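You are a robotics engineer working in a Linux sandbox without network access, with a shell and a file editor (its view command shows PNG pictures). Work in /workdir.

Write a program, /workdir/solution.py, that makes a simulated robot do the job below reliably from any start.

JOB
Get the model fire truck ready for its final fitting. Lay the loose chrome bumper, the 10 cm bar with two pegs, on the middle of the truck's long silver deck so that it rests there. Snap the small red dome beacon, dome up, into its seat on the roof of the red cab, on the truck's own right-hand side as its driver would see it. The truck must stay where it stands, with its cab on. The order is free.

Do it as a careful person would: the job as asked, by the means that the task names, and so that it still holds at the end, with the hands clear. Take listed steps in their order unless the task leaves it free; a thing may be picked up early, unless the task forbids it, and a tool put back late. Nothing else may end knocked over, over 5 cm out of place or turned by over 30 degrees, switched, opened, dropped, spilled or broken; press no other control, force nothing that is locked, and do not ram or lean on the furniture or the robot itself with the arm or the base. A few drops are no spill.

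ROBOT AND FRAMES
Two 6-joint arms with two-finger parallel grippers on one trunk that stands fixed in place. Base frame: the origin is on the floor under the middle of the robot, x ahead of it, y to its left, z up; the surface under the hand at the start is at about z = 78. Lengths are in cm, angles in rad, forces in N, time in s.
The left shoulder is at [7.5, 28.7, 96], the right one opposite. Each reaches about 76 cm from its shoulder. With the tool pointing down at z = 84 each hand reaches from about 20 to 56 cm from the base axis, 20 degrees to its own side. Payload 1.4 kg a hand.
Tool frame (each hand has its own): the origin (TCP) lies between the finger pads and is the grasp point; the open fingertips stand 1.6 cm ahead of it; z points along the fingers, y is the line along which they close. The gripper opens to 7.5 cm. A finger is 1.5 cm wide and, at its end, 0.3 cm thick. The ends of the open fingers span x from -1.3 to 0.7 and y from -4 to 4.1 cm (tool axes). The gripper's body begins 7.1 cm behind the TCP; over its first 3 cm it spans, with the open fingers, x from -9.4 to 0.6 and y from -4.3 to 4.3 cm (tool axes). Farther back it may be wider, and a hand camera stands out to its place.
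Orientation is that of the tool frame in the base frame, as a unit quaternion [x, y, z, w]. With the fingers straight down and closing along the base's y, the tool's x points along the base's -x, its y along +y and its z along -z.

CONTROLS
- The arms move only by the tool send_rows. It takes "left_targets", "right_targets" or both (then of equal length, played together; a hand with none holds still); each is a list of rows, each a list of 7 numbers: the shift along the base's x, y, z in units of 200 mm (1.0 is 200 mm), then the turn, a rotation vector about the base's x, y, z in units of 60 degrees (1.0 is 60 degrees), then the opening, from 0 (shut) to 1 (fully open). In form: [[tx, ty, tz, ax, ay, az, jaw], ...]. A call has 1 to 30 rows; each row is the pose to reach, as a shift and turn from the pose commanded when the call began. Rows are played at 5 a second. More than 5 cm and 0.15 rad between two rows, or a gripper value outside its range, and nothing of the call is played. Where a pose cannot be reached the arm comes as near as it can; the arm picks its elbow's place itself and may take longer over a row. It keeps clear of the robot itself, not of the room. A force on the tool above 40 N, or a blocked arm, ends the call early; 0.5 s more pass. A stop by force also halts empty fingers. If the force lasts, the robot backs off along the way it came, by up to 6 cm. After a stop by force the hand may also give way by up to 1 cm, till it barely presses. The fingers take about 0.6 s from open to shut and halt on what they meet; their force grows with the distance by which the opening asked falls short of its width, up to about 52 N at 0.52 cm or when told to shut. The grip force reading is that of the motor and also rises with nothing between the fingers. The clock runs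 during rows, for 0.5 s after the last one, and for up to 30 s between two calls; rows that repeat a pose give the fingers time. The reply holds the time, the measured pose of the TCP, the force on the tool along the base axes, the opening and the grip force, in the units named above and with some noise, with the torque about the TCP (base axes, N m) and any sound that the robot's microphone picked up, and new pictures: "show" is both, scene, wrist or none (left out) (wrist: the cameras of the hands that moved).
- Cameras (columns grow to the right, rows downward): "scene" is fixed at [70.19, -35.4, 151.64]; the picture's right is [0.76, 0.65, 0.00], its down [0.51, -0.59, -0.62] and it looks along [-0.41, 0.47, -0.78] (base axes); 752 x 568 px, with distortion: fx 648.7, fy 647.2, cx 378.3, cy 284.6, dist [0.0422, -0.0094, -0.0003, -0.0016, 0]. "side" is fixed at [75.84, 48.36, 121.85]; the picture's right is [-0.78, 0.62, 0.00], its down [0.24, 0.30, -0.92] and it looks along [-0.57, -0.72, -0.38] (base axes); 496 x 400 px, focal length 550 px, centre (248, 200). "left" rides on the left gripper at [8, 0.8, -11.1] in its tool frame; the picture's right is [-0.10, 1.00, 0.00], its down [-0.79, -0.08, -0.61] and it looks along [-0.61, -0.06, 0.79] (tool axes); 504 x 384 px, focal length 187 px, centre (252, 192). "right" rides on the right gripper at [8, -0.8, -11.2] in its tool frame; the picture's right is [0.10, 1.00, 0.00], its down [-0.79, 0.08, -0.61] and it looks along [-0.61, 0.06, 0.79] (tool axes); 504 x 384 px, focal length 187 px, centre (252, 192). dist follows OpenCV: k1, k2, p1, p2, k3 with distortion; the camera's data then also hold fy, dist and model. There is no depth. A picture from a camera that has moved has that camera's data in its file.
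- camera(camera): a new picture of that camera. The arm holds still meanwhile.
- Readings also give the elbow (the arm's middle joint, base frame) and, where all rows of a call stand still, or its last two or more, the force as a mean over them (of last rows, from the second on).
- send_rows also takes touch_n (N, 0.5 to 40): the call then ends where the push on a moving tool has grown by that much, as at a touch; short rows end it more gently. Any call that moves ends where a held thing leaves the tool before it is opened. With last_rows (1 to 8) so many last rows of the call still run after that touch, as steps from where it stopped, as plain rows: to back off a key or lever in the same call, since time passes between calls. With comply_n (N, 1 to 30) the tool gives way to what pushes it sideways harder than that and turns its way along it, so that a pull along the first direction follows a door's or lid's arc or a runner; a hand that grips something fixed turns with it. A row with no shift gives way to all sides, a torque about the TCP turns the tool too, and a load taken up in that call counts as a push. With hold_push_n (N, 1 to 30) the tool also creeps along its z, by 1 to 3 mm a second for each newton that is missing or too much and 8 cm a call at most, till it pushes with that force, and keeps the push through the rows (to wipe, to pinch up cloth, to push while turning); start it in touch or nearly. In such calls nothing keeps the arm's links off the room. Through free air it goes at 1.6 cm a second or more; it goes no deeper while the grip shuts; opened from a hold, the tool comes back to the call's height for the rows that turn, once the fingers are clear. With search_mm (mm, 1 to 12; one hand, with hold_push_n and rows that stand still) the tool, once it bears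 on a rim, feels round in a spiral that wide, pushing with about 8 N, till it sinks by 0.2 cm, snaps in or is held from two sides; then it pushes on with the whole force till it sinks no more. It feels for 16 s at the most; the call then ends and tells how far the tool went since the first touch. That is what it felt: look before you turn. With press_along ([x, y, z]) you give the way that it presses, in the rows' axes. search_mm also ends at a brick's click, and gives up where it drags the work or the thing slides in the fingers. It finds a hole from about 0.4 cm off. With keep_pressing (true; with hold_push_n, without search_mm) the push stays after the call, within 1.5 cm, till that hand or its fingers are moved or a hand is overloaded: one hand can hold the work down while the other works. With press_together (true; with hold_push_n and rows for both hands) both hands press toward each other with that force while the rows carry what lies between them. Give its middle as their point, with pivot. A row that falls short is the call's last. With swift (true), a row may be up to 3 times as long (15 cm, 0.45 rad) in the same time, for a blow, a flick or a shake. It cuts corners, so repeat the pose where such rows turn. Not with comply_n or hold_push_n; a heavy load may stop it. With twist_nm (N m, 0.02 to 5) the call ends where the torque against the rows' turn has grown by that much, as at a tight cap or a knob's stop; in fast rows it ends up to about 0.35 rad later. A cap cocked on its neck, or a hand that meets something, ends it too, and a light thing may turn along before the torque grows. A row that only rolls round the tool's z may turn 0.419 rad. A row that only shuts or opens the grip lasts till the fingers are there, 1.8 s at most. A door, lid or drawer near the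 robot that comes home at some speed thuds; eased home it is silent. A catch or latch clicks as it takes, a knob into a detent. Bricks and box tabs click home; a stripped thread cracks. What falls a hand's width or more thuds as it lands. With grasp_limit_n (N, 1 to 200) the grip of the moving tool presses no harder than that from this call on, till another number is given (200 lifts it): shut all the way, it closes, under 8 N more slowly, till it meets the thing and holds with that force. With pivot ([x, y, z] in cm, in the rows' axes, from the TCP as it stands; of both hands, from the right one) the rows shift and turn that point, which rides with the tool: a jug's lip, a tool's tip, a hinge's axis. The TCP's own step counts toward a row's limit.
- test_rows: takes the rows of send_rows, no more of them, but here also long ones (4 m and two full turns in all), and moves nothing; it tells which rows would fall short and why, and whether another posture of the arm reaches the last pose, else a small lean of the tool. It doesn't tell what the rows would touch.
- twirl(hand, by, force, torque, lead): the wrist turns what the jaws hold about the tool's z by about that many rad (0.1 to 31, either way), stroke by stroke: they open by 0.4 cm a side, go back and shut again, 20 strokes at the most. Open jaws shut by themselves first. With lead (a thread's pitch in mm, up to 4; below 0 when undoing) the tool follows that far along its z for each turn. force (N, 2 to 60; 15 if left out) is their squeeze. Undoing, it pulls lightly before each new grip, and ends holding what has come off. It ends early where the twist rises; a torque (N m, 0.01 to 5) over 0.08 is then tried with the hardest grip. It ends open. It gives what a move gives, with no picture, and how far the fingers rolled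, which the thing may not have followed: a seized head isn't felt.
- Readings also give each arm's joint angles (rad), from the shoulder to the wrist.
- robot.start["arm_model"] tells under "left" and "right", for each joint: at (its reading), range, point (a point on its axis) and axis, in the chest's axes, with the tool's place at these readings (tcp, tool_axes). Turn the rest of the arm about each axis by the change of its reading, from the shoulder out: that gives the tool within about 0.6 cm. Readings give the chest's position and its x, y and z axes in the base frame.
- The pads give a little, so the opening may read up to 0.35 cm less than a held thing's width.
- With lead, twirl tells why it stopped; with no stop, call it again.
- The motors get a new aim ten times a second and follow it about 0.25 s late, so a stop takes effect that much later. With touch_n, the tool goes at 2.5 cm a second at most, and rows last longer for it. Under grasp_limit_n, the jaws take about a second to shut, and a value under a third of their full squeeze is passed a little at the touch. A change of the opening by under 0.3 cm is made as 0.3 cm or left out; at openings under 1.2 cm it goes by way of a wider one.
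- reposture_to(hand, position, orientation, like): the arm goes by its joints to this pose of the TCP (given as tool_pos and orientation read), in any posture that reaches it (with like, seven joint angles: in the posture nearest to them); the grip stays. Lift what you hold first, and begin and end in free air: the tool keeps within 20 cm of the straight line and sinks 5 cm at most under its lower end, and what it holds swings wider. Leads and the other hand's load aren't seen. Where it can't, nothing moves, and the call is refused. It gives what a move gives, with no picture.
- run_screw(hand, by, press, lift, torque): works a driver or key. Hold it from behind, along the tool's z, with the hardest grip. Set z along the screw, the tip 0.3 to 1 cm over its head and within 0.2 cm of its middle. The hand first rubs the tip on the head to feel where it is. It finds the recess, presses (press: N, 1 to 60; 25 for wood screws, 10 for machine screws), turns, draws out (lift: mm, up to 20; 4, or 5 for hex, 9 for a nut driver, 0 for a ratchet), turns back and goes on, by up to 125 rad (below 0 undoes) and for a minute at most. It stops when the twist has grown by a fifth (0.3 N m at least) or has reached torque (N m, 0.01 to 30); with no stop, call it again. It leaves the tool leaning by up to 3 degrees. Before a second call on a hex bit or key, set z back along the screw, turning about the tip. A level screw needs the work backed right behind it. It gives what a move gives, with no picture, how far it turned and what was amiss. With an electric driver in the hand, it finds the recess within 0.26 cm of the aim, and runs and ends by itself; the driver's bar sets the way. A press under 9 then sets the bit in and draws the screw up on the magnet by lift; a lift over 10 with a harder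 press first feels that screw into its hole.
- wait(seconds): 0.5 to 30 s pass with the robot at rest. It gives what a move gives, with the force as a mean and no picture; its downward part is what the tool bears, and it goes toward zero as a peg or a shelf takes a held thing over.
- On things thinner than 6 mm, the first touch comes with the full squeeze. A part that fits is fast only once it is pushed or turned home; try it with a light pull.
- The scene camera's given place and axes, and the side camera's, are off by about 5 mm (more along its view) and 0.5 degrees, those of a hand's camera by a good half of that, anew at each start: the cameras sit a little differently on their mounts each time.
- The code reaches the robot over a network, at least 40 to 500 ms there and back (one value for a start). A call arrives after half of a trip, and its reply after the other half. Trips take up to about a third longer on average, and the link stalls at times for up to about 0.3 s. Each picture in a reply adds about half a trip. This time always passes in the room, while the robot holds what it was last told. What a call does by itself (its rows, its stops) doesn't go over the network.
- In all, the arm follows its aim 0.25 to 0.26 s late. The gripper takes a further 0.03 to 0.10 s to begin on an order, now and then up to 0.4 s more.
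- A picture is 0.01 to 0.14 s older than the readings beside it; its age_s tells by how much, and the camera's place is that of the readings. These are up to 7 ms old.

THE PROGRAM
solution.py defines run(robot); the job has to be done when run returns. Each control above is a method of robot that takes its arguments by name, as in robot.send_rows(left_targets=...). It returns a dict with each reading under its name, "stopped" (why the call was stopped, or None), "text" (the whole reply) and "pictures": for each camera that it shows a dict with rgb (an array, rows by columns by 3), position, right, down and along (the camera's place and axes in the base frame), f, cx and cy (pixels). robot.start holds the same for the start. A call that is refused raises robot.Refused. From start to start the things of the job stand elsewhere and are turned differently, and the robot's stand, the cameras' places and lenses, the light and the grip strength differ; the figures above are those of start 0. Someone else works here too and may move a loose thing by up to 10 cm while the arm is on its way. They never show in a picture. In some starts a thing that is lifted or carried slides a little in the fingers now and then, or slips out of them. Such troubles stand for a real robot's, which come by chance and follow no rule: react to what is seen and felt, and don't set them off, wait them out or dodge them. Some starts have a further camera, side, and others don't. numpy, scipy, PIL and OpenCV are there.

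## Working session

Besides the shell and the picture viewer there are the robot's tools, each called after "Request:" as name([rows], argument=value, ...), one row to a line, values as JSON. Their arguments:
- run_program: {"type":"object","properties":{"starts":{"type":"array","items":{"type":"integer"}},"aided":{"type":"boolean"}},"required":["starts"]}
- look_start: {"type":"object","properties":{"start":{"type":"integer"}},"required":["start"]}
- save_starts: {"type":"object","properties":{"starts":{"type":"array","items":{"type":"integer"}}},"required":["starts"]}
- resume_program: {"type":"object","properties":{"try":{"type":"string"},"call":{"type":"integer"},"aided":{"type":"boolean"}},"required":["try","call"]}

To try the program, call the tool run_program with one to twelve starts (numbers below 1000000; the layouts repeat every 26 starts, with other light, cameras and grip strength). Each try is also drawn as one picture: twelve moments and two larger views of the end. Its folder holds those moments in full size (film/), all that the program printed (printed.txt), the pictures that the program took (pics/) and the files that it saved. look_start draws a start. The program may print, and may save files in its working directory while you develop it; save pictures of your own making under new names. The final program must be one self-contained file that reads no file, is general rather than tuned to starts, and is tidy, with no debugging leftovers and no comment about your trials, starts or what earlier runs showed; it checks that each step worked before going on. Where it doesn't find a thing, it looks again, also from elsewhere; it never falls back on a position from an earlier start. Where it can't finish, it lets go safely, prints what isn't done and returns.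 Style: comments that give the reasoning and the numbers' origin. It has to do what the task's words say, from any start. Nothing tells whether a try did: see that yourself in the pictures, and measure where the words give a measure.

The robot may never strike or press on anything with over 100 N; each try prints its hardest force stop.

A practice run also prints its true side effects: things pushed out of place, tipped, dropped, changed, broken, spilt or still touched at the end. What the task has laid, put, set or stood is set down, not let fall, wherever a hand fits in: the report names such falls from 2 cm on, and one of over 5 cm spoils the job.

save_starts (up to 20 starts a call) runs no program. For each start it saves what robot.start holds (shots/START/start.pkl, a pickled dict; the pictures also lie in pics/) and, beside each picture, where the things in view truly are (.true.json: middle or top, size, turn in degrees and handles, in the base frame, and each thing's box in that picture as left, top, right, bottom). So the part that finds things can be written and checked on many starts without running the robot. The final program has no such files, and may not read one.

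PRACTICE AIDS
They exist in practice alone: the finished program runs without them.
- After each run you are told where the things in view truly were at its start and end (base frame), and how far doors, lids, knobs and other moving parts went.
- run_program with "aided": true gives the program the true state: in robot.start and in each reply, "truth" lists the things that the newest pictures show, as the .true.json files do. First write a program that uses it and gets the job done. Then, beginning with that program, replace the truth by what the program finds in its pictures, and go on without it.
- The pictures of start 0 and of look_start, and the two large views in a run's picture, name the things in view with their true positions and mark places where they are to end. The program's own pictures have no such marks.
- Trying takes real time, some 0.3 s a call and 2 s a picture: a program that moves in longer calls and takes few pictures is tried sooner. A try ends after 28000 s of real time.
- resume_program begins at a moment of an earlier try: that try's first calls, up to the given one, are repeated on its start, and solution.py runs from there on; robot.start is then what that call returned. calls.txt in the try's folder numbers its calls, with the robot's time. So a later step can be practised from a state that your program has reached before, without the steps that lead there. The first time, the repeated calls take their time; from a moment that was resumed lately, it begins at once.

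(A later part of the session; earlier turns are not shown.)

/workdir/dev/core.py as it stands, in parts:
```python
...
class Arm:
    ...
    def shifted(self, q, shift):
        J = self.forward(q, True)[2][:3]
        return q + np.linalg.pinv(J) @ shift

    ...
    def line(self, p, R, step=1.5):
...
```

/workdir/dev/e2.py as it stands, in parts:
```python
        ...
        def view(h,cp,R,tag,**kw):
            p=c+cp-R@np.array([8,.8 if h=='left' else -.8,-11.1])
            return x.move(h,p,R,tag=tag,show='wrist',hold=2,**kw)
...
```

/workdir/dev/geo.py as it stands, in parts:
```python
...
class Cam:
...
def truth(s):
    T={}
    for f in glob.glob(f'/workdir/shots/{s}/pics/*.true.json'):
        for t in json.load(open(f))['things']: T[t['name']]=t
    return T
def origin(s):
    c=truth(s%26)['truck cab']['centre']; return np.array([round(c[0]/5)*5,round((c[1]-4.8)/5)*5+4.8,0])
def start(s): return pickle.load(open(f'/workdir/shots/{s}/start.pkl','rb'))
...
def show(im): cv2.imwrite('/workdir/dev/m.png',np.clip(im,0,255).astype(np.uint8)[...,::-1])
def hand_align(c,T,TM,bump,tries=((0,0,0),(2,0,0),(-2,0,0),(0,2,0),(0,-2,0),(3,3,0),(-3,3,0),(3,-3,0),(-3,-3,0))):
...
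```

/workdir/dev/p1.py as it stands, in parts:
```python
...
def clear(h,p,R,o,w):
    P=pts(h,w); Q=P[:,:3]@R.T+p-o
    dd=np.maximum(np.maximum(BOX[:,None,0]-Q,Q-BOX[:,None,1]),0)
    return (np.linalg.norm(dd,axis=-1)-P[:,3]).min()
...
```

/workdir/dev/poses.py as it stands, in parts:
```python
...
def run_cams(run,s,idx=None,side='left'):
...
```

View /workdir/dev/m.png

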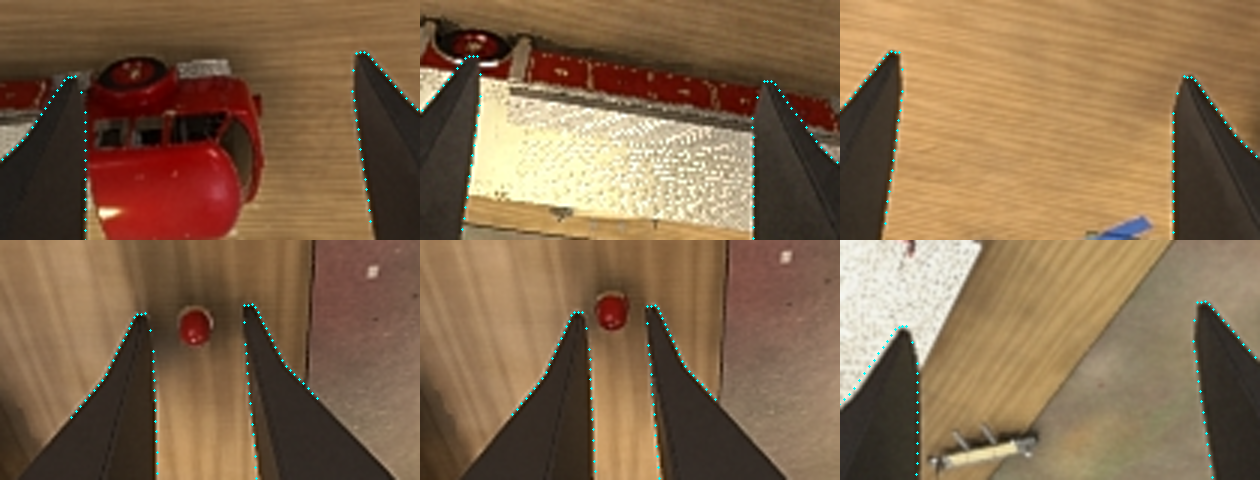

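```bash
mkdir -p /workdir/dev/src; cd /workdir/dev/src; cat > a_head.py <<'E'
"""Lay the chrome bumper on the fire truck's deck and snap the beacon into the cab's roof.

The arms' readings are off by millimetres and degrees, so the hand cameras measure each hand
against the truck itself. All places are in cm in the truck's frame: the origin on the floor
under the cab's middle, y the way the truck drives, x to its driver's right, z up.
"""
import copy
import itertools

import cv2
import numpy as np
from scipy.spatial.transform import Rotation

UP = np.array([0.0, 0.0, 1.0])
TABLE = 78.0

# The truck's measures, taken from pictures of the model.
DECK_Z, DECK_HALF, DECK_REAR, DECK_FRONT = 83.8, 4.83, -39.1, -7.35
LEDGE_X, LEDGE_Z, LEDGE_REAR = -4.55, 84.8, -27.6  # a step along the deck's left side
DECK_MIDDLE = np.array([0.2, -18.6, DECK_Z])       # of the free stretch beside that step
SEAT = np.array([2.6, 0.4, 87.35])                 # the front boss on the roof's right side
# The roof is a convex cap: rings of (height, half width, y where the round front begins, front).
ROOF_RINGS, ROOF_REAR = ((86.5, 3.88, 1.9, 3.9), (87.2, 3.2, 1.6, 3.35), (87.5, 1.55, 0.5, 1.8)), -4.43
TRUCK_BOXES = np.array([
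    [[-4.0, -4.5, TABLE], [4.0, 4.2, 87.5]],       # cab
    [[-5.0, -7.4, TABLE], [5.0, 5.6, 84.0]],       # bonnet and mudguards
    [[-5.0, -40.4, TABLE], [5.0, -7.3, DECK_Z]],   # body
    [[-4.6, -27.7, TABLE], [-2.4, -7.3, LEDGE_Z]],  # step
    [[-2.1, -10.5, TABLE], [2.1, -7.0, 86.5]]])    # boom rest

# The bumper in its own frame: the origin under the bar's middle, x the way the pegs point.
BAR_HEIGHT, BAR_WIDTH, BAR_HALF = 0.95, 1.55, 4.8
STRIP_HALF = np.array([0.54, 2.85])                # the cream strip on top of the bar
PEG_Y, PEG_Z, PEG_END = 1.2, 0.4, 2.75

# The beacon: a red dome on a chrome rim with a peg below; heights above the peg's end.
DOME_WIDTH, DOME_Z = 0.75, 0.8

# A finger's outline as its hand's camera sees it: (tool x, thickness outward from the pad, tool z).
FINGER = np.array([[-2.78, 0, -1.5], [-0.46, 0, 1.6], [0.59, 0, 1.6], [0.59, 0.29, 1.6],
                   [0.66, 0.74, -1.16], [0.66, 1.3, -2.5]])
FULL_OPEN = 7.5


class Trouble(Exception):
    """A step did not work; the text says which."""


def turn(vector):
    return Rotation.from_rotvec(vector).as_matrix()


def turn_between(start, end):
    return Rotation.from_matrix(end @ start.T).as_rotvec()


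def attitude(yaw, pitch=0.0, roll=0.0):
    """Tool axes from degrees. All zero: fingers down, closing along y, the camera on the -x side.
    Pitch leans the fingers away from the camera, roll leans them along their closing line."""
    return Rotation.from_euler("ZYX", [yaw, -pitch, roll], degrees=True).as_matrix() @ np.diag([-1, 1, -1])


def length(vectors):
    return np.linalg.norm(vectors, axis=-1)


E
cat > b_vis.py <<'E'
# ---------------------------------------------------------------- pictures

class View:
    """A picture, freed of distortion, with its camera's place and axes in some frame."""

    def __init__(self, picture):
        self.focal = np.array([picture["f"], picture.get("fy", picture["f"])])
        self.centre = np.array([picture["cx"], picture["cy"]]) - 0.5  # in pixel indices
        rgb = picture["rgb"]
        if "dist" in picture:
            lens = np.diag([*self.focal, 1.0])
            lens[:2, 2] = self.centre
            rgb = cv2.undistort(rgb, lens, np.array(picture["dist"], float))
        self.place = np.array(picture["position"], float)
        axes = np.transpose([picture["right"], picture["down"], picture["along"]])
        self.axes = Rotation.from_matrix(axes).as_matrix()
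        self.red, self.green, self.blue = cv2.split(cv2.GaussianBlur(rgb.astype(np.float32), (0, 0), 0.6))
        # Independent of the brightness: about 0.1 on wood and 0.6 on red paint.
        self.redness = (self.red - self.green) / (self.red + self.green + self.blue + 30)
        self.clear = np.ones(rgb.shape[:2], np.float32)  # 0 where the own gripper is in the way

    def carried(self, axes, shift):
        """The same picture with the camera turned about the origin, then shifted."""
        other = copy.copy(self)
        other.place, other.axes = axes @ self.place + shift, axes @ self.axes
        return other

    def inside(self, axes, origin):
        """The same picture in the frame that has these axes and this origin."""
        return self.carried(axes.T, -axes.T @ origin)

    def project(self, points):
        seen = (points - self.place) @ self.axes
        return seen[..., :2] / np.maximum(seen[..., 2:], 0.01) * self.focal + self.centre

    def ray(self, pixel):
        return self.axes @ np.r_[(pixel - self.centre) / self.focal, 1.0]

    def on_level(self, pixel, z):
        ray = self.ray(pixel)
        return self.place + ray * (z - self.place[2]) / ray[2]

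    def read(self, image, pixels, quality=cv2.INTER_LINEAR):
        """The image's values at a two-dimensional array of pixels; 0 outside the picture."""
        return cv2.remap(image, np.clip(pixels, -9, 9999).astype(np.float32), None, quality)

    def sees(self, pixels):
        return self.read(self.clear, pixels) > 0.99

    def behind_truck(self, points, margin):
        """Which points the truck, grown by the margin, hides or contains."""
        hidden = np.zeros(points.shape[:-1], bool)
        for low, high in TRUCK_BOXES:
            ends = [(side - self.place) / (points - self.place + 1e-9) for side in (low - margin, high + margin)]
            enter, leave = np.minimum(*ends).max(-1), np.maximum(*ends).min(-1)
            hidden |= (enter < leave) & (enter < 1) & (leave > 0)
        return hidden


def level_grid(centre, half, step, yaw=0.0):
    """Points on a level square; the first index runs along its x, the second along its y."""
    ticks = np.arange(-round(half / step), round(half / step) + 1) * step
    x, y = np.meshgrid(ticks, ticks, indexing="ij")
    return np.stack([x, y, np.zeros_like(x)], -1) @ turn(UP * yaw).T + centre


def box_mean(image, step, x, y):
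    """For each cell of a level grid, the mean over the box that spans x and y (cm) from it."""
    reach = int(np.ceil(np.abs([*x, *y]).max() / step))
    cells = np.arange(-reach, reach + 1) * step
    across, along = (np.clip(np.minimum(cells - low, high - cells) / step + 0.5, 0, 1) for low, high in (x, y))
    return cv2.sepFilter2D(image, -1, along / along.sum(), across / across.sum(), borderType=cv2.BORDER_CONSTANT)


def outline(view, corners, spacing):
    """Points along a chain of corners, and the normals of their picture. They point outward
    where the chain runs clockwise in the picture."""
    run = np.r_[0, np.cumsum(length(np.diff(corners, axis=0)))]
    stations = np.arange(spacing / 2, run[-1], spacing)
    points, ahead = (np.column_stack([np.interp(s, run, c) for c in corners.T]) for s in (stations, stations + 0.01))
    step = view.project(ahead) - view.project(points)
    return points, np.column_stack([step[:, 1], -step[:, 0]]) / (length(step)[:, None] + 1e-9)


def find_edges(view, image, points, normals, reach):
    """Where, within reach (px) along each normal, the image falls most steeply.
    Gives the pixels, which of them could be seen and which of them are real edges."""
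    pixels = view.project(points)
    offsets = np.arange(-reach - 1, reach + 1.1, 0.5)
    lines = pixels[:, None] + offsets[None, :, None] * normals[:, None]
    values = view.read(image, lines, cv2.INTER_CUBIC)
    fall, offsets = values[:, :-2] - values[:, 2:], offsets[1:-1]
    best = 1 + np.argmax((fall * np.exp(-0.5 * (offsets / reach) ** 2))[:, 1:-1], axis=1)
    before, peak, after = (fall[np.arange(len(best)), best + k] for k in (-1, 0, 1))
    between = np.clip(0.5 * (before - after) / np.minimum(before - 2 * peak + after, -1e-3), -1, 1)
    seen = view.sees(lines).all(axis=1)
    # 8 grey levels a pixel stand well above the cameras' grain.
    return pixels + (offsets[best] + 0.5 * between)[:, None] * normals, seen, seen & (peak > 8)


def fit_edges(view, outlines, pivot, slack, reaches):
    """Move the camera till the model's outlines lie on the picture's edges.

    outlines(view) lists (image, points, normals), each image being high inside. slack is how far
    the camera may be off: three shifts (cm) and three turns about the pivot (rad). Gives the
    moved view and, for each outline, how many points could be seen and how many of them fit."""
    def moved(by):
        axes = turn(by[3:] * slack[3:])
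        return view.carried(axes, pivot - axes @ pivot + by[:3] * slack[:3])

    by = np.zeros(6)
    for reach in reaches:
        now = moved(by)
        parts = [(points, normals, *find_edges(now, image, points, normals, reach))
                 for image, points, normals in outlines(now)]
        points, normals, edges, _, real = map(np.concatenate, zip(*parts))

        def misses(by):
            return ((moved(by).project(points[real]) - edges[real]) * normals[real]).sum(axis=1)

        slopes = np.column_stack([(misses(by + 0.01 * unit) - misses(by)) / 0.01 for unit in np.eye(6)])
        for _ in range(3):
            miss = misses(by)
            weighted = slopes.T / (1 + (miss / (0.3 * reach)) ** 2)  # stray edges count little
            by -= np.linalg.solve(weighted @ slopes + np.eye(6), weighted @ miss + by)
    now = moved(by)
    return now, [(seen.sum(), (real & (np.abs(((now.project(points) - edges) * normals).sum(axis=1)) < 1)).sum())
                 for points, normals, edges, seen, real in parts]


# ---------------------------------------------------------------- the truck

def roof_points():
    angles = np.linspace(0, np.pi, 25)
    rings = [np.column_stack([np.r_[half, half * np.cos(angles), -half],
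                              np.r_[ROOF_REAR, start + (front - start) * np.sin(angles), ROOF_REAR],
                              np.full(len(angles) + 2, z)]) for z, half, start, front in ROOF_RINGS]
    return np.vstack(rings)


ROOF = roof_points()


def truck_outlines(view):
    """The red roof's silhouette and the silver deck's rim, which stands out in the blue channel."""
    hull = cv2.convexHull(view.project(ROOF).astype(np.float32), returnPoints=False)[:, 0]
    roof = outline(view, ROOF[np.r_[hull, hull[0]]], 0.25)
    rim = outline(view, np.array([[DECK_HALF, DECK_FRONT, DECK_Z], [DECK_HALF, DECK_REAR, DECK_Z],
                                  [-DECK_HALF, DECK_REAR, DECK_Z], [-DECK_HALF, LEDGE_REAR, DECK_Z]]), 0.6)
    # Seen from the right, the step hides the deck's left edge and is the outline itself.
    hides = (view.place[0] + DECK_HALF) * (LEDGE_Z - DECK_Z) > (view.place[2] - DECK_Z) * (LEDGE_X + DECK_HALF)
    x, z = (LEDGE_X, LEDGE_Z) if hides else (-DECK_HALF, DECK_Z)
    left = outline(view, np.array([[x, LEDGE_REAR, z], [x, DECK_FRONT, z]]), 0.6)
    return [(view.red - view.green, *roof), (view.blue, *map(np.vstack, zip(rim, left)))]


def find_truck(view):
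    """Search a view in the base frame for a silver oblong with a red roof ahead of it.
    Gives the score (1 for a perfect match), the frame's origin and its yaw."""
    step, centre = 0.5, np.array([45.0, 0, 0])  # the middle of the arms' working range
    red = np.clip((view.redness - 0.25) / 0.2, 0, 1)
    # Silver is colourless and among the brightest things in the blue channel.
    silver = np.clip(1.5 * view.blue / np.percentile(view.blue, 90) - 0.5, 0, 1)
    silver *= np.clip((view.blue / (view.red + 1) - 0.55) / 0.15, 0, 1)

    def best_at(yaw):
        grid = level_grid(centre, 60, step, yaw)
        roof = view.read(red, view.project(grid + UP * ROOF_RINGS[1][0]))
        deck = view.read(silver, view.project(grid + UP * DECK_Z))
        along = (DECK_REAR, DECK_FRONT)
        beside = np.maximum(*(box_mean(deck, step, x, along) for x in ((-7, -5.3), (5.3, 7))))
        behind = box_mean(deck, step, (-4.5, 4.5), (DECK_REAR - 3, DECK_REAR - 1))
        body = box_mean(deck, step, (-4.5, 4.5), along) - 0.7 * beside - 0.1 * behind
        cab = box_mean(roof, step, (-3.5, 3.5), (-4.2, 3.4)) - 0.3 * box_mean(roof, step, (-3.5, 3.5), (-7, -4.8))
        score = np.sqrt(np.maximum(body, 0) * np.maximum(cab, 0))
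        cell = np.unravel_index(score.argmax(), score.shape)
        return score[cell], grid[cell], yaw

    rough = max(map(best_at, np.radians(np.arange(-180, 180, 6))), key=lambda found: found[0])
    return max(map(best_at, rough[2] + np.radians(np.arange(-4, 4.1, 1))), key=lambda found: found[0])


def swivel_onto_truck(view, degrees):
    """Turn the camera, by up to so many degrees about each axis, till the outlines part what
    is red or silver from what is not. That brings the edges within reach of the fine fit."""
    (_, *roof), (_, *deck) = truck_outlines(view)
    ticks = np.radians(np.arange(-degrees, degrees + 0.1, 1.25))
    turns = turn(np.array(list(itertools.product(ticks, repeat=3))))
    score = np.zeros(len(turns))
    for image, (points, normals) in ((view.redness / 0.3, roof), (np.log(view.blue + 20) / 0.5, deck)):
        image = cv2.GaussianBlur(image, (0, 0), 1.5)
        pixels = view.project((points[::2] - view.place) @ turns + view.place)
        inner, outer = pixels - 3 * normals[::2], pixels + 3 * normals[::2]
        contrast = np.clip(view.read(image, inner) - view.read(image, outer), -1, 1)
        score += (contrast * view.sees(inner) * view.sees(outer)).sum(axis=1)
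    axes = turns[score.argmax()]
    return view.carried(axes, view.place - axes @ view.place)


def finger_outlines(view, width):
    """Both fingers' outlines in the tool's frame; they are darker than what lies behind."""
    finger = FINGER + [0, width / 2, 0]
    dark = -np.maximum(np.maximum(view.red, view.green), view.blue)
    return [(dark, *outline(view, chain, 0.2)) for chain in (finger, finger[::-1] * [1, -1, 1])]


def mask_gripper(view, width):
    """Mark the fingers and the body behind them in a view that is in the tool's frame."""
    view.clear = view.clear.copy()
    finger = np.vstack([FINGER, [[0.7, 3.2, -5.5], [-6.5, 0, -5.5]]]) + [0, width / 2, 0]
    body = np.array(list(itertools.product((-9.4, 0.6), (-5.5, 5.5), (-6.5, -10.0))))
    for part in (finger, finger * [1, -1, 1], body):
        hull = cv2.convexHull(view.project(part).round().astype(np.int32))
        cv2.fillConvexPoly(view.clear, hull, 0)
    view.clear = cv2.erode(view.clear, np.ones((3, 3)))


E
cd ..; cat > t2.py <<'E'
import geo,time
exec(open('src/a_head.py').read()+open('src/b_vis.py').read())
np.set_printoptions(precision=2,suppress=True,linewidth=200)
for s in range(40):
    st=geo.start(s); o=geo.origin(s); row=''
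    for n in ('scene','side','left','right'):
        t=time.time(); sc,p,yaw=find_truck(View(st['pictures'][n])); e=p-o
        row+=' | %.2f %5.1f %5.1f %4.0f'%(sc,e[0],e[1],np.degrees(yaw))
    print(s,row)
print(time.time()-t)
E
python3 t2.py
```

```text
0  | 0.86   0.6  -0.2   -1 | 0.64   0.1  -0.7   -1 | 0.84  -1.1   0.6    1 | 0.81   1.1   0.8   -1
1  | 0.94   0.2  -0.3   -1 | 0.77   0.5   0.2    0 | 0.76   0.7  -1.3    2 | 0.53  -1.9  -4.8   -1
2  | 0.83   1.2  -0.2   -1 | 0.81  -0.7   0.6    1 | 0.94   0.0  -0.8    0 | 0.22  -5.7 -41.0  162
3  | 0.72   0.3   0.1    1 | 0.85   0.0   0.7    0 | 0.83  -1.3  -0.2   -1 | 0.78  -0.5  -1.1    3
4  | 0.86  -0.5  -0.8    0 | 0.29   0.1  -1.3   -1 | 0.75  -0.9  -1.3    6 | 0.22  -8.8 -40.6  165
5  | 0.94   0.7  -0.7   -1 | 0.24  10.1 -50.8 -151 | 0.83  -1.5   0.4   -2 | 0.19   3.2 -10.2   -2
6  | 0.85   1.7  -0.8   -1 | 0.75   0.5   0.2    0 | 0.56   0.0  -3.3    4 | 0.20  -9.1 -40.6  159
7  | 0.63   3.5  -0.0   -4 | 0.30   9.6 -47.1 -148 | 0.65  -1.7   0.3   -3 | 0.21  -6.4 -41.1  161
8  | 0.89   0.1  -1.3   -1 | 0.33   0.0 -10.8    1 | 0.61   0.2  -0.7    5 | 0.61   0.8  -0.8   -2
9  | 0.64  -0.3   1.1    1 | 0.26  -0.6 -11.0    2 | 0.88   0.5  -1.3    0 | 0.18  41.0  -2.9  156
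10  | 0.67  -0.4  -0.8   -4 | 0.85   0.0   1.2    0 | 0.79  -2.1   0.3   -2 | 0.21  -8.6 -40.0  155
11  | 0.89   0.5   0.2    0 | 0.61   1.6   0.5   -4 | 0.87   0.7  -0.1    5 | 0.23  -4.8 -41.6  164
12  | 0.78   0.2  -0.8   -1 | 0.88   0.2   0.2   -1 | 0.69  -1.9   2.1    2 | 0.19  -8.7 -17.8   28
13  | 0.68   0.0   0.2    0 | 0.85   0.0   0.7    0 | 0.84  -2.0   0.7    0 | 0.19  43.1  -0.5  156
14  | 0.91  -0.5   0.2    0 | 0.91   0.0  -0.8    0 | 0.75  -0.5  -0.3    0 | 0.23  -8.2 -42.8  166
15  | 0.84  -1.0   0.2    0 | 0.68  -0.2  -0.6    3 | 0.74  -2.0   1.7    0 | 0.73  -1.0  -2.3    0
16  | 0.66   1.5   0.1   -3 | 0.81  -0.2  -0.8    1 | 0.80  -2.5   0.2    0 | 0.30  -5.6 -39.8  159
17  | 0.81   1.2  -3.9   -1 | 0.72  -0.3   0.3    1 | 0.63   1.0   0.4    2 | 0.21 -10.9 -42.6  158
18  | 0.58  -0.7  -0.9    1 | 0.87  -0.7   0.1    1 | 0.89  -1.2  -0.4    1 | 0.36  -2.6  -8.3    4
19  | 0.93   0.1   1.3   -1 | 0.38   1.2 -47.1 -177 | 0.75  -1.7  -0.5    2 | 0.23  -2.7  -9.3    4
20  | 0.94  -0.3   0.2    1 | 0.80  -0.8   0.2    1 | 0.77  -0.7  -1.6   -8 | 0.20  -6.9 -42.5  162
21  | 0.89  -0.2   1.2   -1 | 0.82   0.2   0.2    1 | 0.71  -0.5  -0.2   -4 | 0.21  57.9   9.3  173
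22  | 0.60  -0.2  -0.3    1 | 0.71   0.0  -0.8    0 | 0.74  -1.2   0.7    1 | 0.20   8.0  -1.1   -6
23  | 0.77   0.5   1.2    0 | 0.23   6.8 -48.5 -156 | 0.81  -1.7  -1.3    1 | 0.21  -6.7 -44.8  160
24  | 0.95   0.8   0.3   -1 | 0.29   2.1 -50.7 -175 | 0.82  -1.0   0.4   -2 | 0.20  55.8  -1.1  159
25  | 0.84  -0.4   0.3   -1 | 0.36   0.6  -1.6   -2 | 0.78  -0.5   0.2    5 | 0.52  -4.2  -9.1    5
26  | 0.52   0.3  -1.8 -149 | 0.76   0.6   1.3   -1 | 0.73  -0.6   0.1    1 | 0.79   1.1   1.3   -1
27  | 0.78  -1.3   0.7   -1 | 0.27  11.4 -53.1 -147 | 0.63   1.1  -1.7    3 | 0.41   5.5  -0.5   -9
28  | 0.77   0.7   0.3   -1 | 0.85   0.0  -0.3    0 | 0.78  -0.3  -0.2   -1 | 0.22  -5.5 -40.6  162
29  | 0.61   1.0   0.4   -3 | 0.78   0.0   0.2    0 | 0.85  -1.0   0.2    0 | 0.21  -2.0 -13.3    0
30  | 0.88   2.6  -1.3   -1 | 0.34   0.1  -1.8   -1 | 0.77  -0.9  -0.8    6 | 0.22  -8.6 -40.1  165
31  | 0.94   0.5  -0.3    0 | 0.61   1.0   0.0   -4 | 0.86  -1.5   0.4   -2 | 0.22   2.6 -10.7   -2
32  | 0.84   1.2   0.2   -1 | 0.25   8.2 -49.6 -152 | 0.76   0.6  -2.8    3 | 0.20 -10.1 -39.5  153
33  | 0.89   0.8   0.2   -1 | 0.73   0.0  -0.3    0 | 0.54  -1.7   0.3   -3 | 0.25  -6.3 -40.6  162
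34  | 0.66   0.0  -0.3    0 | 0.65   1.0  -0.3   -3 | 0.62   1.0  -0.7    3 | 0.41   1.6  -5.8   -1
35  | 0.64   0.5  -0.3    0 | 0.61  -0.3   0.1    1 | 0.83   0.2  -0.7   -1 | 0.14  -6.6 -43.1  169
36  | 0.64  -1.3  -0.3    2 | 0.30   4.2 -49.1 -171 | 0.72  -1.8   0.2   -1 | 0.20  -8.5 -43.2  164
37  | 0.74   0.2  -0.7   -1 | 0.30   2.8 -52.6 -175 | 0.87   0.7  -0.1    5 | 0.20  58.8   7.4   43
38  | 0.88  -1.0  -1.8    0 | 0.25   0.5  -2.3   -4 | 0.71  -0.9   2.7    2 | 0.22  -9.4 -40.1  150
39  | 0.56   0.9  -1.3   -6 | 0.41  -0.4  -1.7   -1 | 0.86  -2.5   0.2    0 | 0.20  -2.0 -11.3    0
1.578261137008667
```

```bash
cd /workdir/dev; python3 - <<'E'
s=open('src/b_vis.py').read()
a=s.index('def fit_edges'); b=s.index('# ---------------------------------------------------------------- the truck')
s=s[:a]+'''def nudged(view, pivot, by):
    """The view with its camera shifted by by[:3] and turned about the pivot by by[3:]."""
    axes = turn(by[3:])
    return view.carried(axes, pivot - axes @ pivot + by[:3])


def fit_edges(view, outlines, pivot, slack, reaches, guess=np.zeros(6)):
    """Move the camera till the model's outlines lie on the picture's edges.

    outlines(view) lists (image, points, normals), each image being high inside. slack is how far
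    the camera may be off: three shifts (cm) and three turns about the pivot (rad); guess is in
    units of it. Gives the moved view and, for each outline, how many of its points could be seen
    and how many of them fit within a pixel."""
    by = guess.copy()
    for reach in reaches:
        now = nudged(view, pivot, by * slack)
        parts = [(points, normals, *find_edges(now, image, points, normals, reach))
                 for image, points, normals in outlines(now)]
        points, normals, edges, _, real = map(np.concatenate, zip(*parts))

        def misses(by):
            return ((nudged(view, pivot, by * slack).project(points[real]) - edges[real]) * normals[real]).sum(axis=1)

        slopes = np.column_stack([(misses(by + 0.01 * unit) - misses(by)) / 0.01 for unit in np.eye(6)])
        for _ in range(3):
            miss = misses(by)
            weighted = slopes.T / (1 + (miss / (0.3 * reach)) ** 2)  # stray edges count little
            by -= np.linalg.solve(weighted @ slopes + np.eye(6), weighted @ miss + by)
    now = nudged(view, pivot, by * slack)
    return now, [(seen.sum(), (real & (np.abs(((now.project(points) - edges) * normals).sum(axis=1)) < 1)).sum())
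                 for points, normals, edges, seen, real in parts]


'''+s[b:]
a=s.index('def swivel_onto_truck'); b=s.index('def finger_outlines')
s=s[:a]+'''def align_with_truck(view, pivot, slack):
    """The view with its camera's true pose in the truck's frame, or None if the truck won't fit.

    A narrowing random search first finds a pose where the outlines part what is red or silver
    from what is not; that brings the edges within reach of the fine fit."""
    (_, *roof), (_, *deck) = truck_outlines(view)
    parts = ((view.redness / 0.3, *roof), (np.log(view.blue + 20) / 0.5, *deck))
    chance, best = np.random.default_rng(0), np.zeros((30, 6))
    for spread, gap in ((1.0, 6), (0.5, 5), (0.25, 4), (0.12, 3), (0.06, 2.5)):
        tries = np.vstack([best, np.repeat(best, 40, axis=0) + spread * chance.standard_normal((1200, 6))])
        shifts, turns = (tries * slack)[:, None, :3], turn((tries * slack)[:, 3:])
        score = -0.5 * (tries ** 2).sum(axis=1)
        for image, points, normals in parts:
            image = cv2.GaussianBlur(image, (0, 0), gap / 2)
            pixels = view.project((points[::2] - pivot - shifts) @ turns + pivot)
            inner, outer = pixels - gap * normals[::2], pixels + gap * normals[::2]
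            contrast = np.clip(view.read(image, inner) - view.read(image, outer), -1, 1)
            score += (contrast * view.sees(inner) * view.sees(outer)).sum(axis=1)
        best = tries[np.argsort(-score)[:30]]
    fitted, counts = fit_edges(view, truck_outlines, pivot, slack, (5, 4, 3, 2, 2, 2), best[0])
    fitted.counts = counts
    return fitted


'''+s[b:]
open('src/b_vis.py','w').write(s)
E
cat > t3.py <<'E'
import geo,time,pickle,os,poses
exec(open('src/a_head.py').read()+open('src/b_vis.py').read())
np.set_printoptions(precision=2,suppress=True,linewidth=200)
F=pickle.load(open('ft.pkl','rb')) if os.path.exists('ft.pkl') else {}
for s in range(40):
    st=geo.start(s); o=geo.origin(s); row=''
    for n in ('scene','side'):
        v=View(st['pictures'][n])
        if (s,n) not in F: F[s,n]=find_truck(v)
        sc,p,yaw=F[s,n]; t=time.time()
        w=align_with_truck(v.inside(turn(UP*yaw),p),np.array([0,0,87.]),np.array([1.5,1.5,.4,.008,.008,.06]))
        A=v.axes@w.axes.T; c=A@(np.array([0,0,87.])-w.place)+v.place
        row+=' | %.2f %s %5.1f %s'%(sc,c-o-[0,0,87],np.degrees(np.arctan2(A[1,0],A[0,0])),np.array(w.counts).ravel())
    print(s,row)
print(time.time()-t); pickle.dump(F,open('ft.pkl','wb'))
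E
python3 t3.py
```

```text
0  | 0.86 [ 0.22 -0.13  0.36]   0.2 [120  84 116 110] | 0.64 [0.22 0.13 0.51]   0.0 [121 114 122 111]
1  | 0.94 [-0.12 -0.15  0.1 ]   0.1 [120 100 122 116] | 0.77 [0.29 0.22 0.03]   0.2 [121 116 122 104]
2  | 0.83 [ 0.58  0.36 -0.48]  -0.1 [123  92 122 121] | 0.81 [-0.38  0.22 -0.29]   0.1 [122  94 122 105]
3  | 0.72 [ 0.3   0.15 -0.14]  -0.0 [121 113 122 100] | 0.85 [ 0.38 -0.15 -0.3 ]  -0.2 [122 119 122 112]
4  | 0.86 [-0.56 -0.63 -0.16]   0.4 [120  91 122 120] | 0.29 [-0.08  0.09 -0.36]  -0.0 [121  84 122 119]
5  | 0.94 [ 0.7  -0.62  0.37]   0.2 [120  92 122 120] | 0.24 [  8.94 -50.18   0.16] -156.9 [122  35 122  32]
6  | 0.85 [ 1.31 -0.32 -0.27]  -0.1 [120  93 122 121] | 0.75 [ 0.07 -0.19 -0.32]   0.1 [121 113 122 117]
7  | 0.63 [ 1.75  0.7  -0.84]   0.4 [125 103 122  73] | 0.30 [  8.   -46.55   0.43] -150.1 [122  31 122  34]
8  | 0.89 [-0.03 -0.89  0.09]   0.3 [122 121 122 119] | 0.33 [-0.12 -8.38 -0.  ]   0.1 [122  16  76  75]
9  | 0.64 [ 0.04  1.96 -0.44]  -0.1 [121 101 122  66] | 0.26 [-1.55 -7.73 -0.26]   4.7 [122  46 122  48]
10  | 0.67 [-0.93 -0.58  0.14]   0.9 [127  97 122 116] | 0.85 [-0.19  0.32 -0.41]  -0.0 [122 117 122 114]
11  | 0.89 [ 0.39 -0.27  0.62]  -0.5 [123  93 122 112] | 0.61 [ 0.55  0.29 -0.37]  -0.1 [121 102 122 113]
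12  | 0.78 [-0.56 -0.08 -0.32]   0.1 [125  95 122 110] | 0.88 [-0.47 -0.25 -0.19]  -0.1 [122 109 122 118]
13  | 0.68 [-0.39  0.35 -0.12]  -0.3 [121 115 122 105] | 0.85 [ 0.04  0.19 -0.34]  -0.0 [122 121 122 120]
14  | 0.91 [-0.29  0.65  0.49]   0.1 [122 119 122 121] | 0.91 [ 0.3  -1.13 -0.11]   0.0 [122 122 122 101]
15  | 0.84 [-0.66  0.11  0.46]   0.2 [125  92 122 119] | 0.68 [ 0.29 -1.01  0.06]   0.3 [122 121 122  50]
16  | 0.66 [ 0.32  0.27 -0.57]  -0.1 [126 115 122 114] | 0.81 [ 0.12 -0.21  0.31]   0.2 [122 104 122 102]
17  | 0.81 [ 1.17 -1.93 -1.24]  -0.2 [122  92 122 122] | 0.72 [0.02 0.54 0.23]   0.2 [121 107 122 118]
18  | 0.58 [-0.25 -0.91  0.11]  -0.5 [123  91 122  88] | 0.87 [-0.19  0.69  0.34]  -0.0 [122 112 122 119]
19  | 0.93 [-0.09  1.1   0.4 ]  -0.3 [123  91 122 120] | 0.38 [ -0.2  -45.36  -0.02] 179.9 [122  13 122 115]
20  | 0.94 [-0.14 -0.11 -0.41]   0.5 [122 117 122 122] | 0.80 [-0.08 -0.03  0.04]  -0.2 [122 119 122 104]
21  | 0.89 [-0.11  1.08  0.6 ]  -0.0 [122  89 122 114] | 0.82 [ 0.2   0.   -0.17]   0.3 [122 118 122 114]
22  | 0.60 [ 0.27  0.15 -0.02]  -0.8 [123  97 122  60] | 0.71 [-0.17 -0.59  0.02]   0.2 [121 112 122 111]
23  | 0.77 [0.37 0.44 0.99]  -0.6 [122  87 122 114] | 0.23 [  5.54 -47.11  -0.02] -160.8 [122  32 122  33]
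24  | 0.95 [ 0.12  0.26 -0.29]   0.2 [122 120 122 120] | 0.29 [  2.13 -50.56   0.6 ] -175.8 [122  38 122  44]
25  | 0.84 [-0.15  0.15  0.62]  -0.6 [124  88 122 106] | 0.36 [-0.22 -0.47 -0.06]  -0.0 [122  97 122 118]
26  | 0.52 [ 0.52 -1.29 -0.11] -152.1 [121  39  92   3] | 0.76 [ 0.1   0.01 -0.17]  -0.1 [122 119 122 120]
27  | 0.78 [-1.38  1.19  0.19]   1.0 [123  80 122 107] | 0.27 [ 12.49 -51.31  -0.12] -147.8 [122  32 122  25]
28  | 0.77 [ 0.06  0.82 -0.14]   0.1 [123  88 122 112] | 0.85 [-0.06 -0.24  0.09]   0.4 [122 120 122 115]
29  | 0.61 [ 0.07  0.29 -0.23]   0.1 [121 112 122 113] | 0.78 [-0.02 -0.03 -0.06]  -0.1 [122 117 122 121]
30  | 0.88 [ 2.37  0.09 -0.88]  -0.8 [122  92 122 119] | 0.34 [-0.22 -0.39 -0.09]   0.2 [122  83 122 121]
31  | 0.94 [ 0.18  0.02 -0.02]   0.6 [120  97 122 119] | 0.61 [ 0.22  0.07 -0.06]   0.0 [121 115 122 107]
32  | 0.84 [0.91 0.18 0.2 ]   0.1 [123  89 122 122] | 0.25 [  6.82 -48.96   0.31] -159.3 [122  35 122  39]
33  | 0.89 [0.66 0.19 0.35]  -0.5 [120 109 122 119] | 0.73 [-0.19 -0.27 -0.1 ]   0.0 [121 110 122 114]
34  | 0.66 [-0.01 -0.12  0.17]  -0.2 [122  94 116  79] | 0.65 [ 0.27 -0.18  0.07]   0.2 [121 115 122 107]
35  | 0.64 [ 0.56  0.43 -0.56]  -0.3 [124  99 122  51] | 0.61 [-0.34  0.07 -0.11]  -0.1 [122 115 122  55]
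36  | 0.64 [-0.6   0.12 -0.24]  -0.5 [124  92 122  72] | 0.30 [  4.47 -50.43  -0.42] -170.2 [122  26 122  53]
37  | 0.74 [ 0.33 -0.68  0.48]  -0.0 [124  88 122 116] | 0.30 [  2.43 -50.    -0.16] -174.8 [122  12 122  57]
38  | 0.88 [-1.1  -0.6  -0.87]   0.0 [122  93 122  92] | 0.25 [-0.41 -0.53  0.05]  -0.1 [121  97 122 118]
39  | 0.56 [ 0.16 -0.5  -0.28]  -0.4 [123  94 122  56] | 0.41 [-0.87 -0.13  0.04]   0.3 [122  84 122 115]
0.0910787582397461
```

```bash
cd /workdir/dev; cat > t4.py <<'E'
import geo,time,pickle,os,poses
exec(open('src/a_head.py').read()+open('src/b_vis.py').read())
np.set_printoptions(precision=2,suppress=True,linewidth=200)
rng=np.random.default_rng(1)
def test(r,h,o,c,tag):
    v=View(r['pictures'][h]); p=np.array(r[h+'_tool_pos']); R=Rotation.from_quat(r[h+'_orientation']).as_matrix()
    t=v.inside(R,p); mask_gripper(t,r[h+'_gripper_width'])
    p=p-o+rng.normal(0,.8,3)*[1,1,.3]; w=align_with_truck(t.carried(R,p),p,np.array([1.5,1.5,.7,.06,.06,.06]))
    Rf=w.axes@t.axes.T; pf=w.place-Rf@t.place; Rt=c.R@t.axes.T; pt=c.p-Rt@t.place
    print(tag,'q%.2f'%c.q,pt,'err',pf-pt,np.degrees(turn_between(Rt,Rf)),np.array(w.counts).ravel())
for run,s,idx in (('032_start9',9,None),('015_start5',5,(3,5,7,9,11)),('030_start5',5,(47,49,51,53))):
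    for i,c in poses.run_cams(run,s,idx).items(): test(c.state,'left',geo.origin(s),c,(s,i))
T,TM,_=pickle.load(open('ortho.pkl','rb')); D=pickle.load(open('hs.pkl','rb')) if os.path.exists('hs.pkl') else {}
for s in range(0,40,2):
    st=geo.start(s); o=geo.origin(s); c=geo.Cam(st['pictures']['left'],o)
    if s not in D: geo.hand_align(c,T,TM,np.array(geo.truth(s%26)['chrome bumper']['centre'])-o); D[s]=(c.p,c.R,c.q)
    c.p,c.R,c.q=D[s]; test(st,'left',o,c,s)
pickle.dump(D,open('hs.pkl','wb'))
E
python3 t4.py
```

```text
(9, 2) q0.95 [ 2.21  0.36 90.94] err [-0.06 -0.    0.06] [ 0.85 -0.38  0.49] [112 107  55  53]
(9, 4) q0.94 [ 2.59  0.64 91.59] err [ 0.07  0.27 -0.  ] [-3.05  1.04 -2.39] [121 105  50  41]
(9, 6) q0.94 [ 5.89 -2.73 95.68] err [-0.18  0.92  0.63] [-6.84  0.28 -2.49] [93 69 73 56]
(9, 8) q0.94 [ 2.2   0.49 90.93] err [-0.02  0.05 -0.13] [-0.1  -0.58 -0.08] [112  93  89  88]
(9, 10) q0.92 [ 2.29  0.74 91.85] err [ 0.05 -0.04 -0.11] [-0.06 -0.1   0.14] [122 110 122  95]
(9, 12) q0.94 [ 5.46 -2.6  95.64] err [-0.05 -0.03 -0.02] [ 0.07 -0.33  0.08] [103  91 122 112]
(9, 14) q0.95 [ 2.34  1.1  91.11] err [-0.13 -0.04  0.23] [ 1.29 -0.88  0.19] [109 102  23  23]
(9, 16) q0.93 [ 2.07  0.89 91.51] err [-0.12  0.04  0.2 ] [ 1.16 -0.35  0.6 ] [117 100  48  46]
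(9, 18) q0.96 [ 5.37 -2.34 95.82] err [-0.07 -0.24  0.09] [ 1.15 -0.61 -0.18] [122 114  51  49]
(9, 20) q0.96 [ 2.05  1.33 90.95] err [-0.19 -0.   -0.  ] [-0.39 -2.01 -0.17] [100  80  30  29]
(9, 22) q0.94 [ 2.19  1.17 91.51] err [-0.04 -0.01  0.02] [-0.09 -0.53 -0.06] [113 104 116 112]
(9, 24) q0.97 [ 5.45 -2.19 95.66] err [-0.03 -0.03 -0.01] [ 0.02 -0.23 -0.03] [122 120  95  91]
(9, 26) q0.96 [ 2.35  1.74 90.93] err [-0.14  0.02 -0.08] [-0.86 -1.31 -0.19] [105 101  13  13]
(9, 28) q0.94 [ 2.25  1.43 91.77] err [-0.1   0.03 -0.02] [-0.56 -1.29 -0.33] [120 105  44  39]
(9, 30) q0.79 [12.37 -2.08 83.85] err [ 0.3  -0.61  0.16] [ 1.23  2.42 -2.52] [65 55 13 10]
(9, 32) q0.92 [ 2.52  0.27 90.72] err [-0.25  0.02  0.05] [-0.21 -1.79 -0.22] [122 116  25  25]
(9, 34) q0.92 [ 2.55  0.83 91.8 ] err [ 0.1   0.06 -0.06] [-0.88  0.84 -0.1 ] [120 118  16  16]
(9, 36) q0.95 [ 6.14 -2.96 95.74] err [-0.02 -0.23  0.05] [ 0.75 -0.15  0.27] [115 106  22  22]
(9, 38) q0.96 [ 2.82  0.46 90.8 ] err [ 0.02 -0.12  0.01] [0.98 0.25 0.45] [116 103  10  10]
(9, 40) q0.95 [ 3.03  0.72 91.84] err [-0.02 -0.39  0.06] [2.11 0.14 1.08] [123 101   5   5]
(9, 42) q0.96 [ 6.18 -2.88 95.59] err [-0.09 -0.64  0.03] [ 2.46 -0.69  0.08] [123 112   9   9]
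(9, 44) q0.96 [ 3.26  0.65 90.81] err [-0.11 -0.3   0.17] [ 1.27 -1.5  -0.37] [112 105   8   4]
(9, 46) q0.94 [ 3.16  0.89 91.82] err [-0.18 -0.69  0.18] [ 3.46 -1.66 -0.54] [121 104   0   0]
(9, 48) q0.94 [13.62 -2.89 83.9 ] err [ 0.51 -1.29  0.78] [ 0.29 -1.28 -1.51] [65 53  7  5]
(5, 3) q0.95 [ 3.11 -1.59 92.44] err [-0.02 -0.08  0.01] [ 0.27 -0.29 -0.62] [113 104  11  11]
(5, 5) q0.95 [ 2.88 -1.52 91.04] err [ 0.09 -0.1  -0.13] [ 0.53  0.93 -0.6 ] [103  90   7   7]
(5, 7) q0.94 [ 1.88 -1.6  91.21] err [-0.22  0.03 -0.62] [-4.61  0.33  2.  ] [106  75  11  11]
(5, 9) q0.95 [ 2.72 -2.59 90.92] err [-0.33  0.12 -0.75] [-6.38  0.51  3.15] [109  77  17  11]
(5, 11) q0.95 [ 2.67 -1.85 89.96] err [ 0.04 -0.11 -0.02] [ 0.58  0.06 -1.16] [100  91   6   6]
0 q0.91 [-14.5    2.99  99.15] err [-0.13 -0.18  0.28] [0.31 0.18 0.54] [121 117  88  65]
2 q0.93 [-8.93  1.86 98.71] err [0.02 0.01 0.24] [0.04 0.42 0.26] [116 112 102  92]
4 q0.82 [-13.62   3.12  98.23] err [-0.14 -0.13  0.68] [0.23 0.76 0.5 ] [101  99  91  58]
6 q-1.00 [-208.     23.86   61.27] err [189.35 -24.35  37.69] [-31.15 125.84  70.34] [121 121  70  60]
8 q0.79 [-16.29   8.69  98.5 ] err [ 1.26  0.35 -0.38] [-0.68  1.16 -0.79] [55 49 95 89]
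10 q0.88 [-15.33   4.33  98.93] err [ 0.51  0.3  -0.1 ] [-0.5   0.56 -0.33] [86 77 99 90]
12 q0.88 [-15.37   5.15  98.38] err [-0.19 -0.23  0.45] [0.51 0.38 0.78] [109 108  84  60]
14 q0.11 [-23.64   5.71 102.46] err [ 4.45 -7.6   1.27] [10.16  7.77 11.46] [121 121  76  59]
16 q0.81 [-14.12   2.26  99.68] err [-0.12 -0.1   0.49] [0.41 0.63 0.61] [121 117  95  63]
18 q0.91 [-8.8   3.21 98.58] err [0.22 0.2  0.05] [-0.28  0.56 -0.04] [ 90  82 103  98]
20 q-1.00 [ 773.92 -738.09  724.22] err [-788.6   736.8  -625.15] [-37.7  -56.84 -79.88] [121 120  92  72]
22 q0.90 [-15.61   5.21  98.44] err [0.08 0.09 0.04] [-0.13  0.13  0.1 ] [89 86 87 72]
24 q0.94 [-6.57  5.98 98.82] err [0.06 0.05 0.03] [-0.04  0.34  0.18] [ 96  95 100  92]
26 q0.85 [-9.45  7.61 98.87] err [0.16 0.02 0.22] [0.09 0.9  0.28] [78 78 98 81]
28 q0.90 [-10.71   6.06  98.91] err [ 0.58  0.23 -0.34] [-0.54  0.62 -0.34] [67 60 98 89]
30 q0.83 [-13.62   2.55  98.14] err [-0.05 -0.09  0.66] [0.15 0.95 0.39] [116 110  86  63]
32 q0.88 [-13.55   2.32  98.35] err [-0.03 -0.13  0.67] [0.29 1.05 0.5 ] [106 103  89  58]
34 q0.84 [-15.9    7.78  98.79] err [ 0.93  0.56 -0.68] [-1.    0.38 -0.9 ] [60 52 94 88]
36 q0.83 [-19.48  -2.14 101.44] err [-1.1   1.75  0.17] [-2.43 -1.58 -1.09] [121 120  73  61]
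38 q-1.00 [-195.41   82.67   27.76] err [175.16 -83.94  76.02] [ -28.37 -129.42  -40.41] [121 121  70  57]
```

```bash
cd /workdir/dev; python3 - <<'E'
s=open('src/b_vis.py').read()
s=s.replace("""    parts = ((view.redness / 0.3, *roof),""","""    # The cowl and the pillars are red too, but thin: opening the image leaves the roof alone.
    broad = cv2.morphologyEx(view.redness, cv2.MORPH_OPEN, cv2.getStructuringElement(cv2.MORPH_ELLIPSE, (9, 9)))
    parts = ((broad / 0.3, *roof),""").replace("(5, 4, 3, 2, 2, 2)","(3, 3, 2, 2, 2, 2)")
open('src/b_vis.py','w').write(s)
s=open('t4.py').read().replace("for s in range(0,40,2):","for s in ():")
open('t5.py','w').write(s)
E
python3 t5.py
```

```text
(9, 2) q0.95 [ 2.21  0.36 90.94] err [-0.06 -0.    0.06] [ 0.85 -0.4   0.48] [112 109  55  53]
(9, 4) q0.94 [ 2.59  0.64 91.59] err [ 0.07  0.26 -0.  ] [-2.82  1.09 -2.15] [121 107  50  42]
(9, 6) q0.94 [ 5.89 -2.73 95.68] err [-0.15  0.75  0.56] [-5.44  0.32 -1.95] [92 78 66 51]
(9, 8) q0.94 [ 2.2   0.49 90.93] err [-0.02  0.05 -0.12] [-0.09 -0.51 -0.07] [112  95  89  88]
(9, 10) q0.92 [ 2.29  0.74 91.85] err [ 0.05 -0.04 -0.12] [-0.06 -0.09  0.14] [122 110 122  98]
(9, 12) q0.94 [ 5.46 -2.6  95.64] err [-0.07 -0.02 -0.01] [ 0.06 -0.42  0.08] [103  92 122 113]
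(9, 14) q0.95 [ 2.34  1.1  91.11] err [-0.13 -0.05  0.22] [ 1.33 -0.88  0.19] [109  98  23  23]
(9, 16) q0.93 [ 2.07  0.89 91.51] err [-0.14  0.04  0.22] [ 1.24 -0.45  0.62] [117 101  48  45]
(9, 18) q0.96 [ 5.37 -2.34 95.82] err [-0.07 -0.25  0.1 ] [ 1.18 -0.6  -0.19] [122 113  51  49]
(9, 20) q0.96 [ 2.05  1.33 90.95] err [-0.04 -0.05  0.22] [ 1.1  -1.55 -0.69] [99 95 25 25]
(9, 22) q0.94 [ 2.19  1.17 91.51] err [-0.04 -0.01  0.03] [-0.08 -0.49 -0.05] [113 102 116 112]
(9, 24) q0.97 [ 5.45 -2.19 95.66] err [-0.02 -0.03 -0.01] [ 0.02 -0.21 -0.03] [122 121  95  91]
(9, 26) q0.96 [ 2.35  1.74 90.93] err [-0.15  0.02 -0.08] [-0.83 -1.3  -0.17] [105 102  13  13]
(9, 28) q0.94 [ 2.25  1.43 91.77] err [-0.08  0.03  0.01] [-0.42 -1.22 -0.43] [120 108  44  39]
(9, 30) q0.79 [12.37 -2.08 83.85] err [ 0.29 -0.6   0.15] [ 1.21  2.44 -2.43] [65 58 13 10]
(9, 32) q0.92 [ 2.52  0.27 90.72] err [-0.23  0.02  0.05] [-0.21 -1.65 -0.19] [122 118  25  25]
(9, 34) q0.92 [ 2.55  0.83 91.8 ] err [ 0.11  0.07 -0.06] [-0.92  0.96 -0.08] [120 116  16  16]
(9, 36) q0.95 [ 6.14 -2.96 95.74] err [-0.03 -0.23  0.04] [ 0.84 -0.2   0.3 ] [115 106  22  22]
(9, 38) q0.96 [ 2.82  0.46 90.8 ] err [-0.07 -0.09  0.14] [-0.25 -0.63 -0.3 ] [116 103  10  10]
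(9, 40) q0.95 [ 3.03  0.72 91.84] err [-0.03 -0.39  0.05] [2.21 0.09 1.14] [123 105   5   5]
(9, 42) q0.96 [ 6.18 -2.88 95.59] err [-0.11 -0.64  0.04] [ 2.4  -0.83  0.01] [123 112   9   9]
(9, 44) q0.96 [ 3.26  0.65 90.81] err [-0.13 -0.31  0.18] [ 1.28 -1.68 -0.4 ] [112 100   8   4]
(9, 46) q0.94 [ 3.16  0.89 91.82] err [-0.2 -0.7  0.2] [ 3.36 -1.84 -0.61] [121 102   0   0]
(9, 48) q0.94 [13.62 -2.89 83.9 ] err [ 0.34 -1.35  0.63] [ 1.01 -1.42 -2.61] [65 51  7  5]
(5, 3) q0.95 [ 3.11 -1.59 92.44] err [-0.02 -0.09  0.01] [ 0.33 -0.29 -0.66] [113 103  11  11]
(5, 5) q0.95 [ 2.88 -1.52 91.04] err [ 0.1  -0.11 -0.13] [ 0.57  1.01 -0.66] [103  88   7   7]
(5, 7) q0.94 [ 1.88 -1.6  91.21] err [ 0.03 -0.1   0.03] [ 0.92  0.01 -0.98] [107  96   9   8]
(5, 9) q0.95 [ 2.72 -2.59 90.92] err [ 0.04 -0.13 -0.06] [ 0.7   0.48 -0.84] [110 100  10   8]
(5, 11) q0.95 [ 2.67 -1.85 89.96] err [ 0.04 -0.11 -0.02] [ 0.57  0.03 -1.15] [100  92   6   6]
```

```bash
cd /workdir/dev; cat > t6.py <<'E'
import geo,time,pickle,os,poses
exec(open('src/a_head.py').read()+open('src/b_vis.py').read())
C=poses.run_cams('032_start9',9); ims=[]
for i in (4,6,40,2):
    c=C[i]; v=View(c.state['pictures']['left']); v.place,v.axes=c.p,c.R
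    u=0 if i!=40 else 150; im=cv2.resize(c.rgb[:190,u:u+330],None,fx=2,fy=2,interpolation=cv2.INTER_CUBIC)
    for img,P,n in truth_o(v) if 0 else truck_outlines(v):
        e,seen,real=find_edges(v,img,P,n,3)
        for x,y,r in zip(v.project(P),e,real):
            cv2.circle(im,tuple(np.round((x-[u,0]+.5)*2-.5).astype(int)),1,(0,200,255),-1)
            if r and np.linalg.norm(x-y)>1: cv2.circle(im,tuple(np.round((y-[u,0]+.5)*2-.5).astype(int)),1,(0,255,0),-1)
    ims.append(im)
geo.show(np.vstack([np.hstack(ims[:2]),np.hstack(ims[2:])]))
E
python3 t6.py
```

```text
(no output)
```

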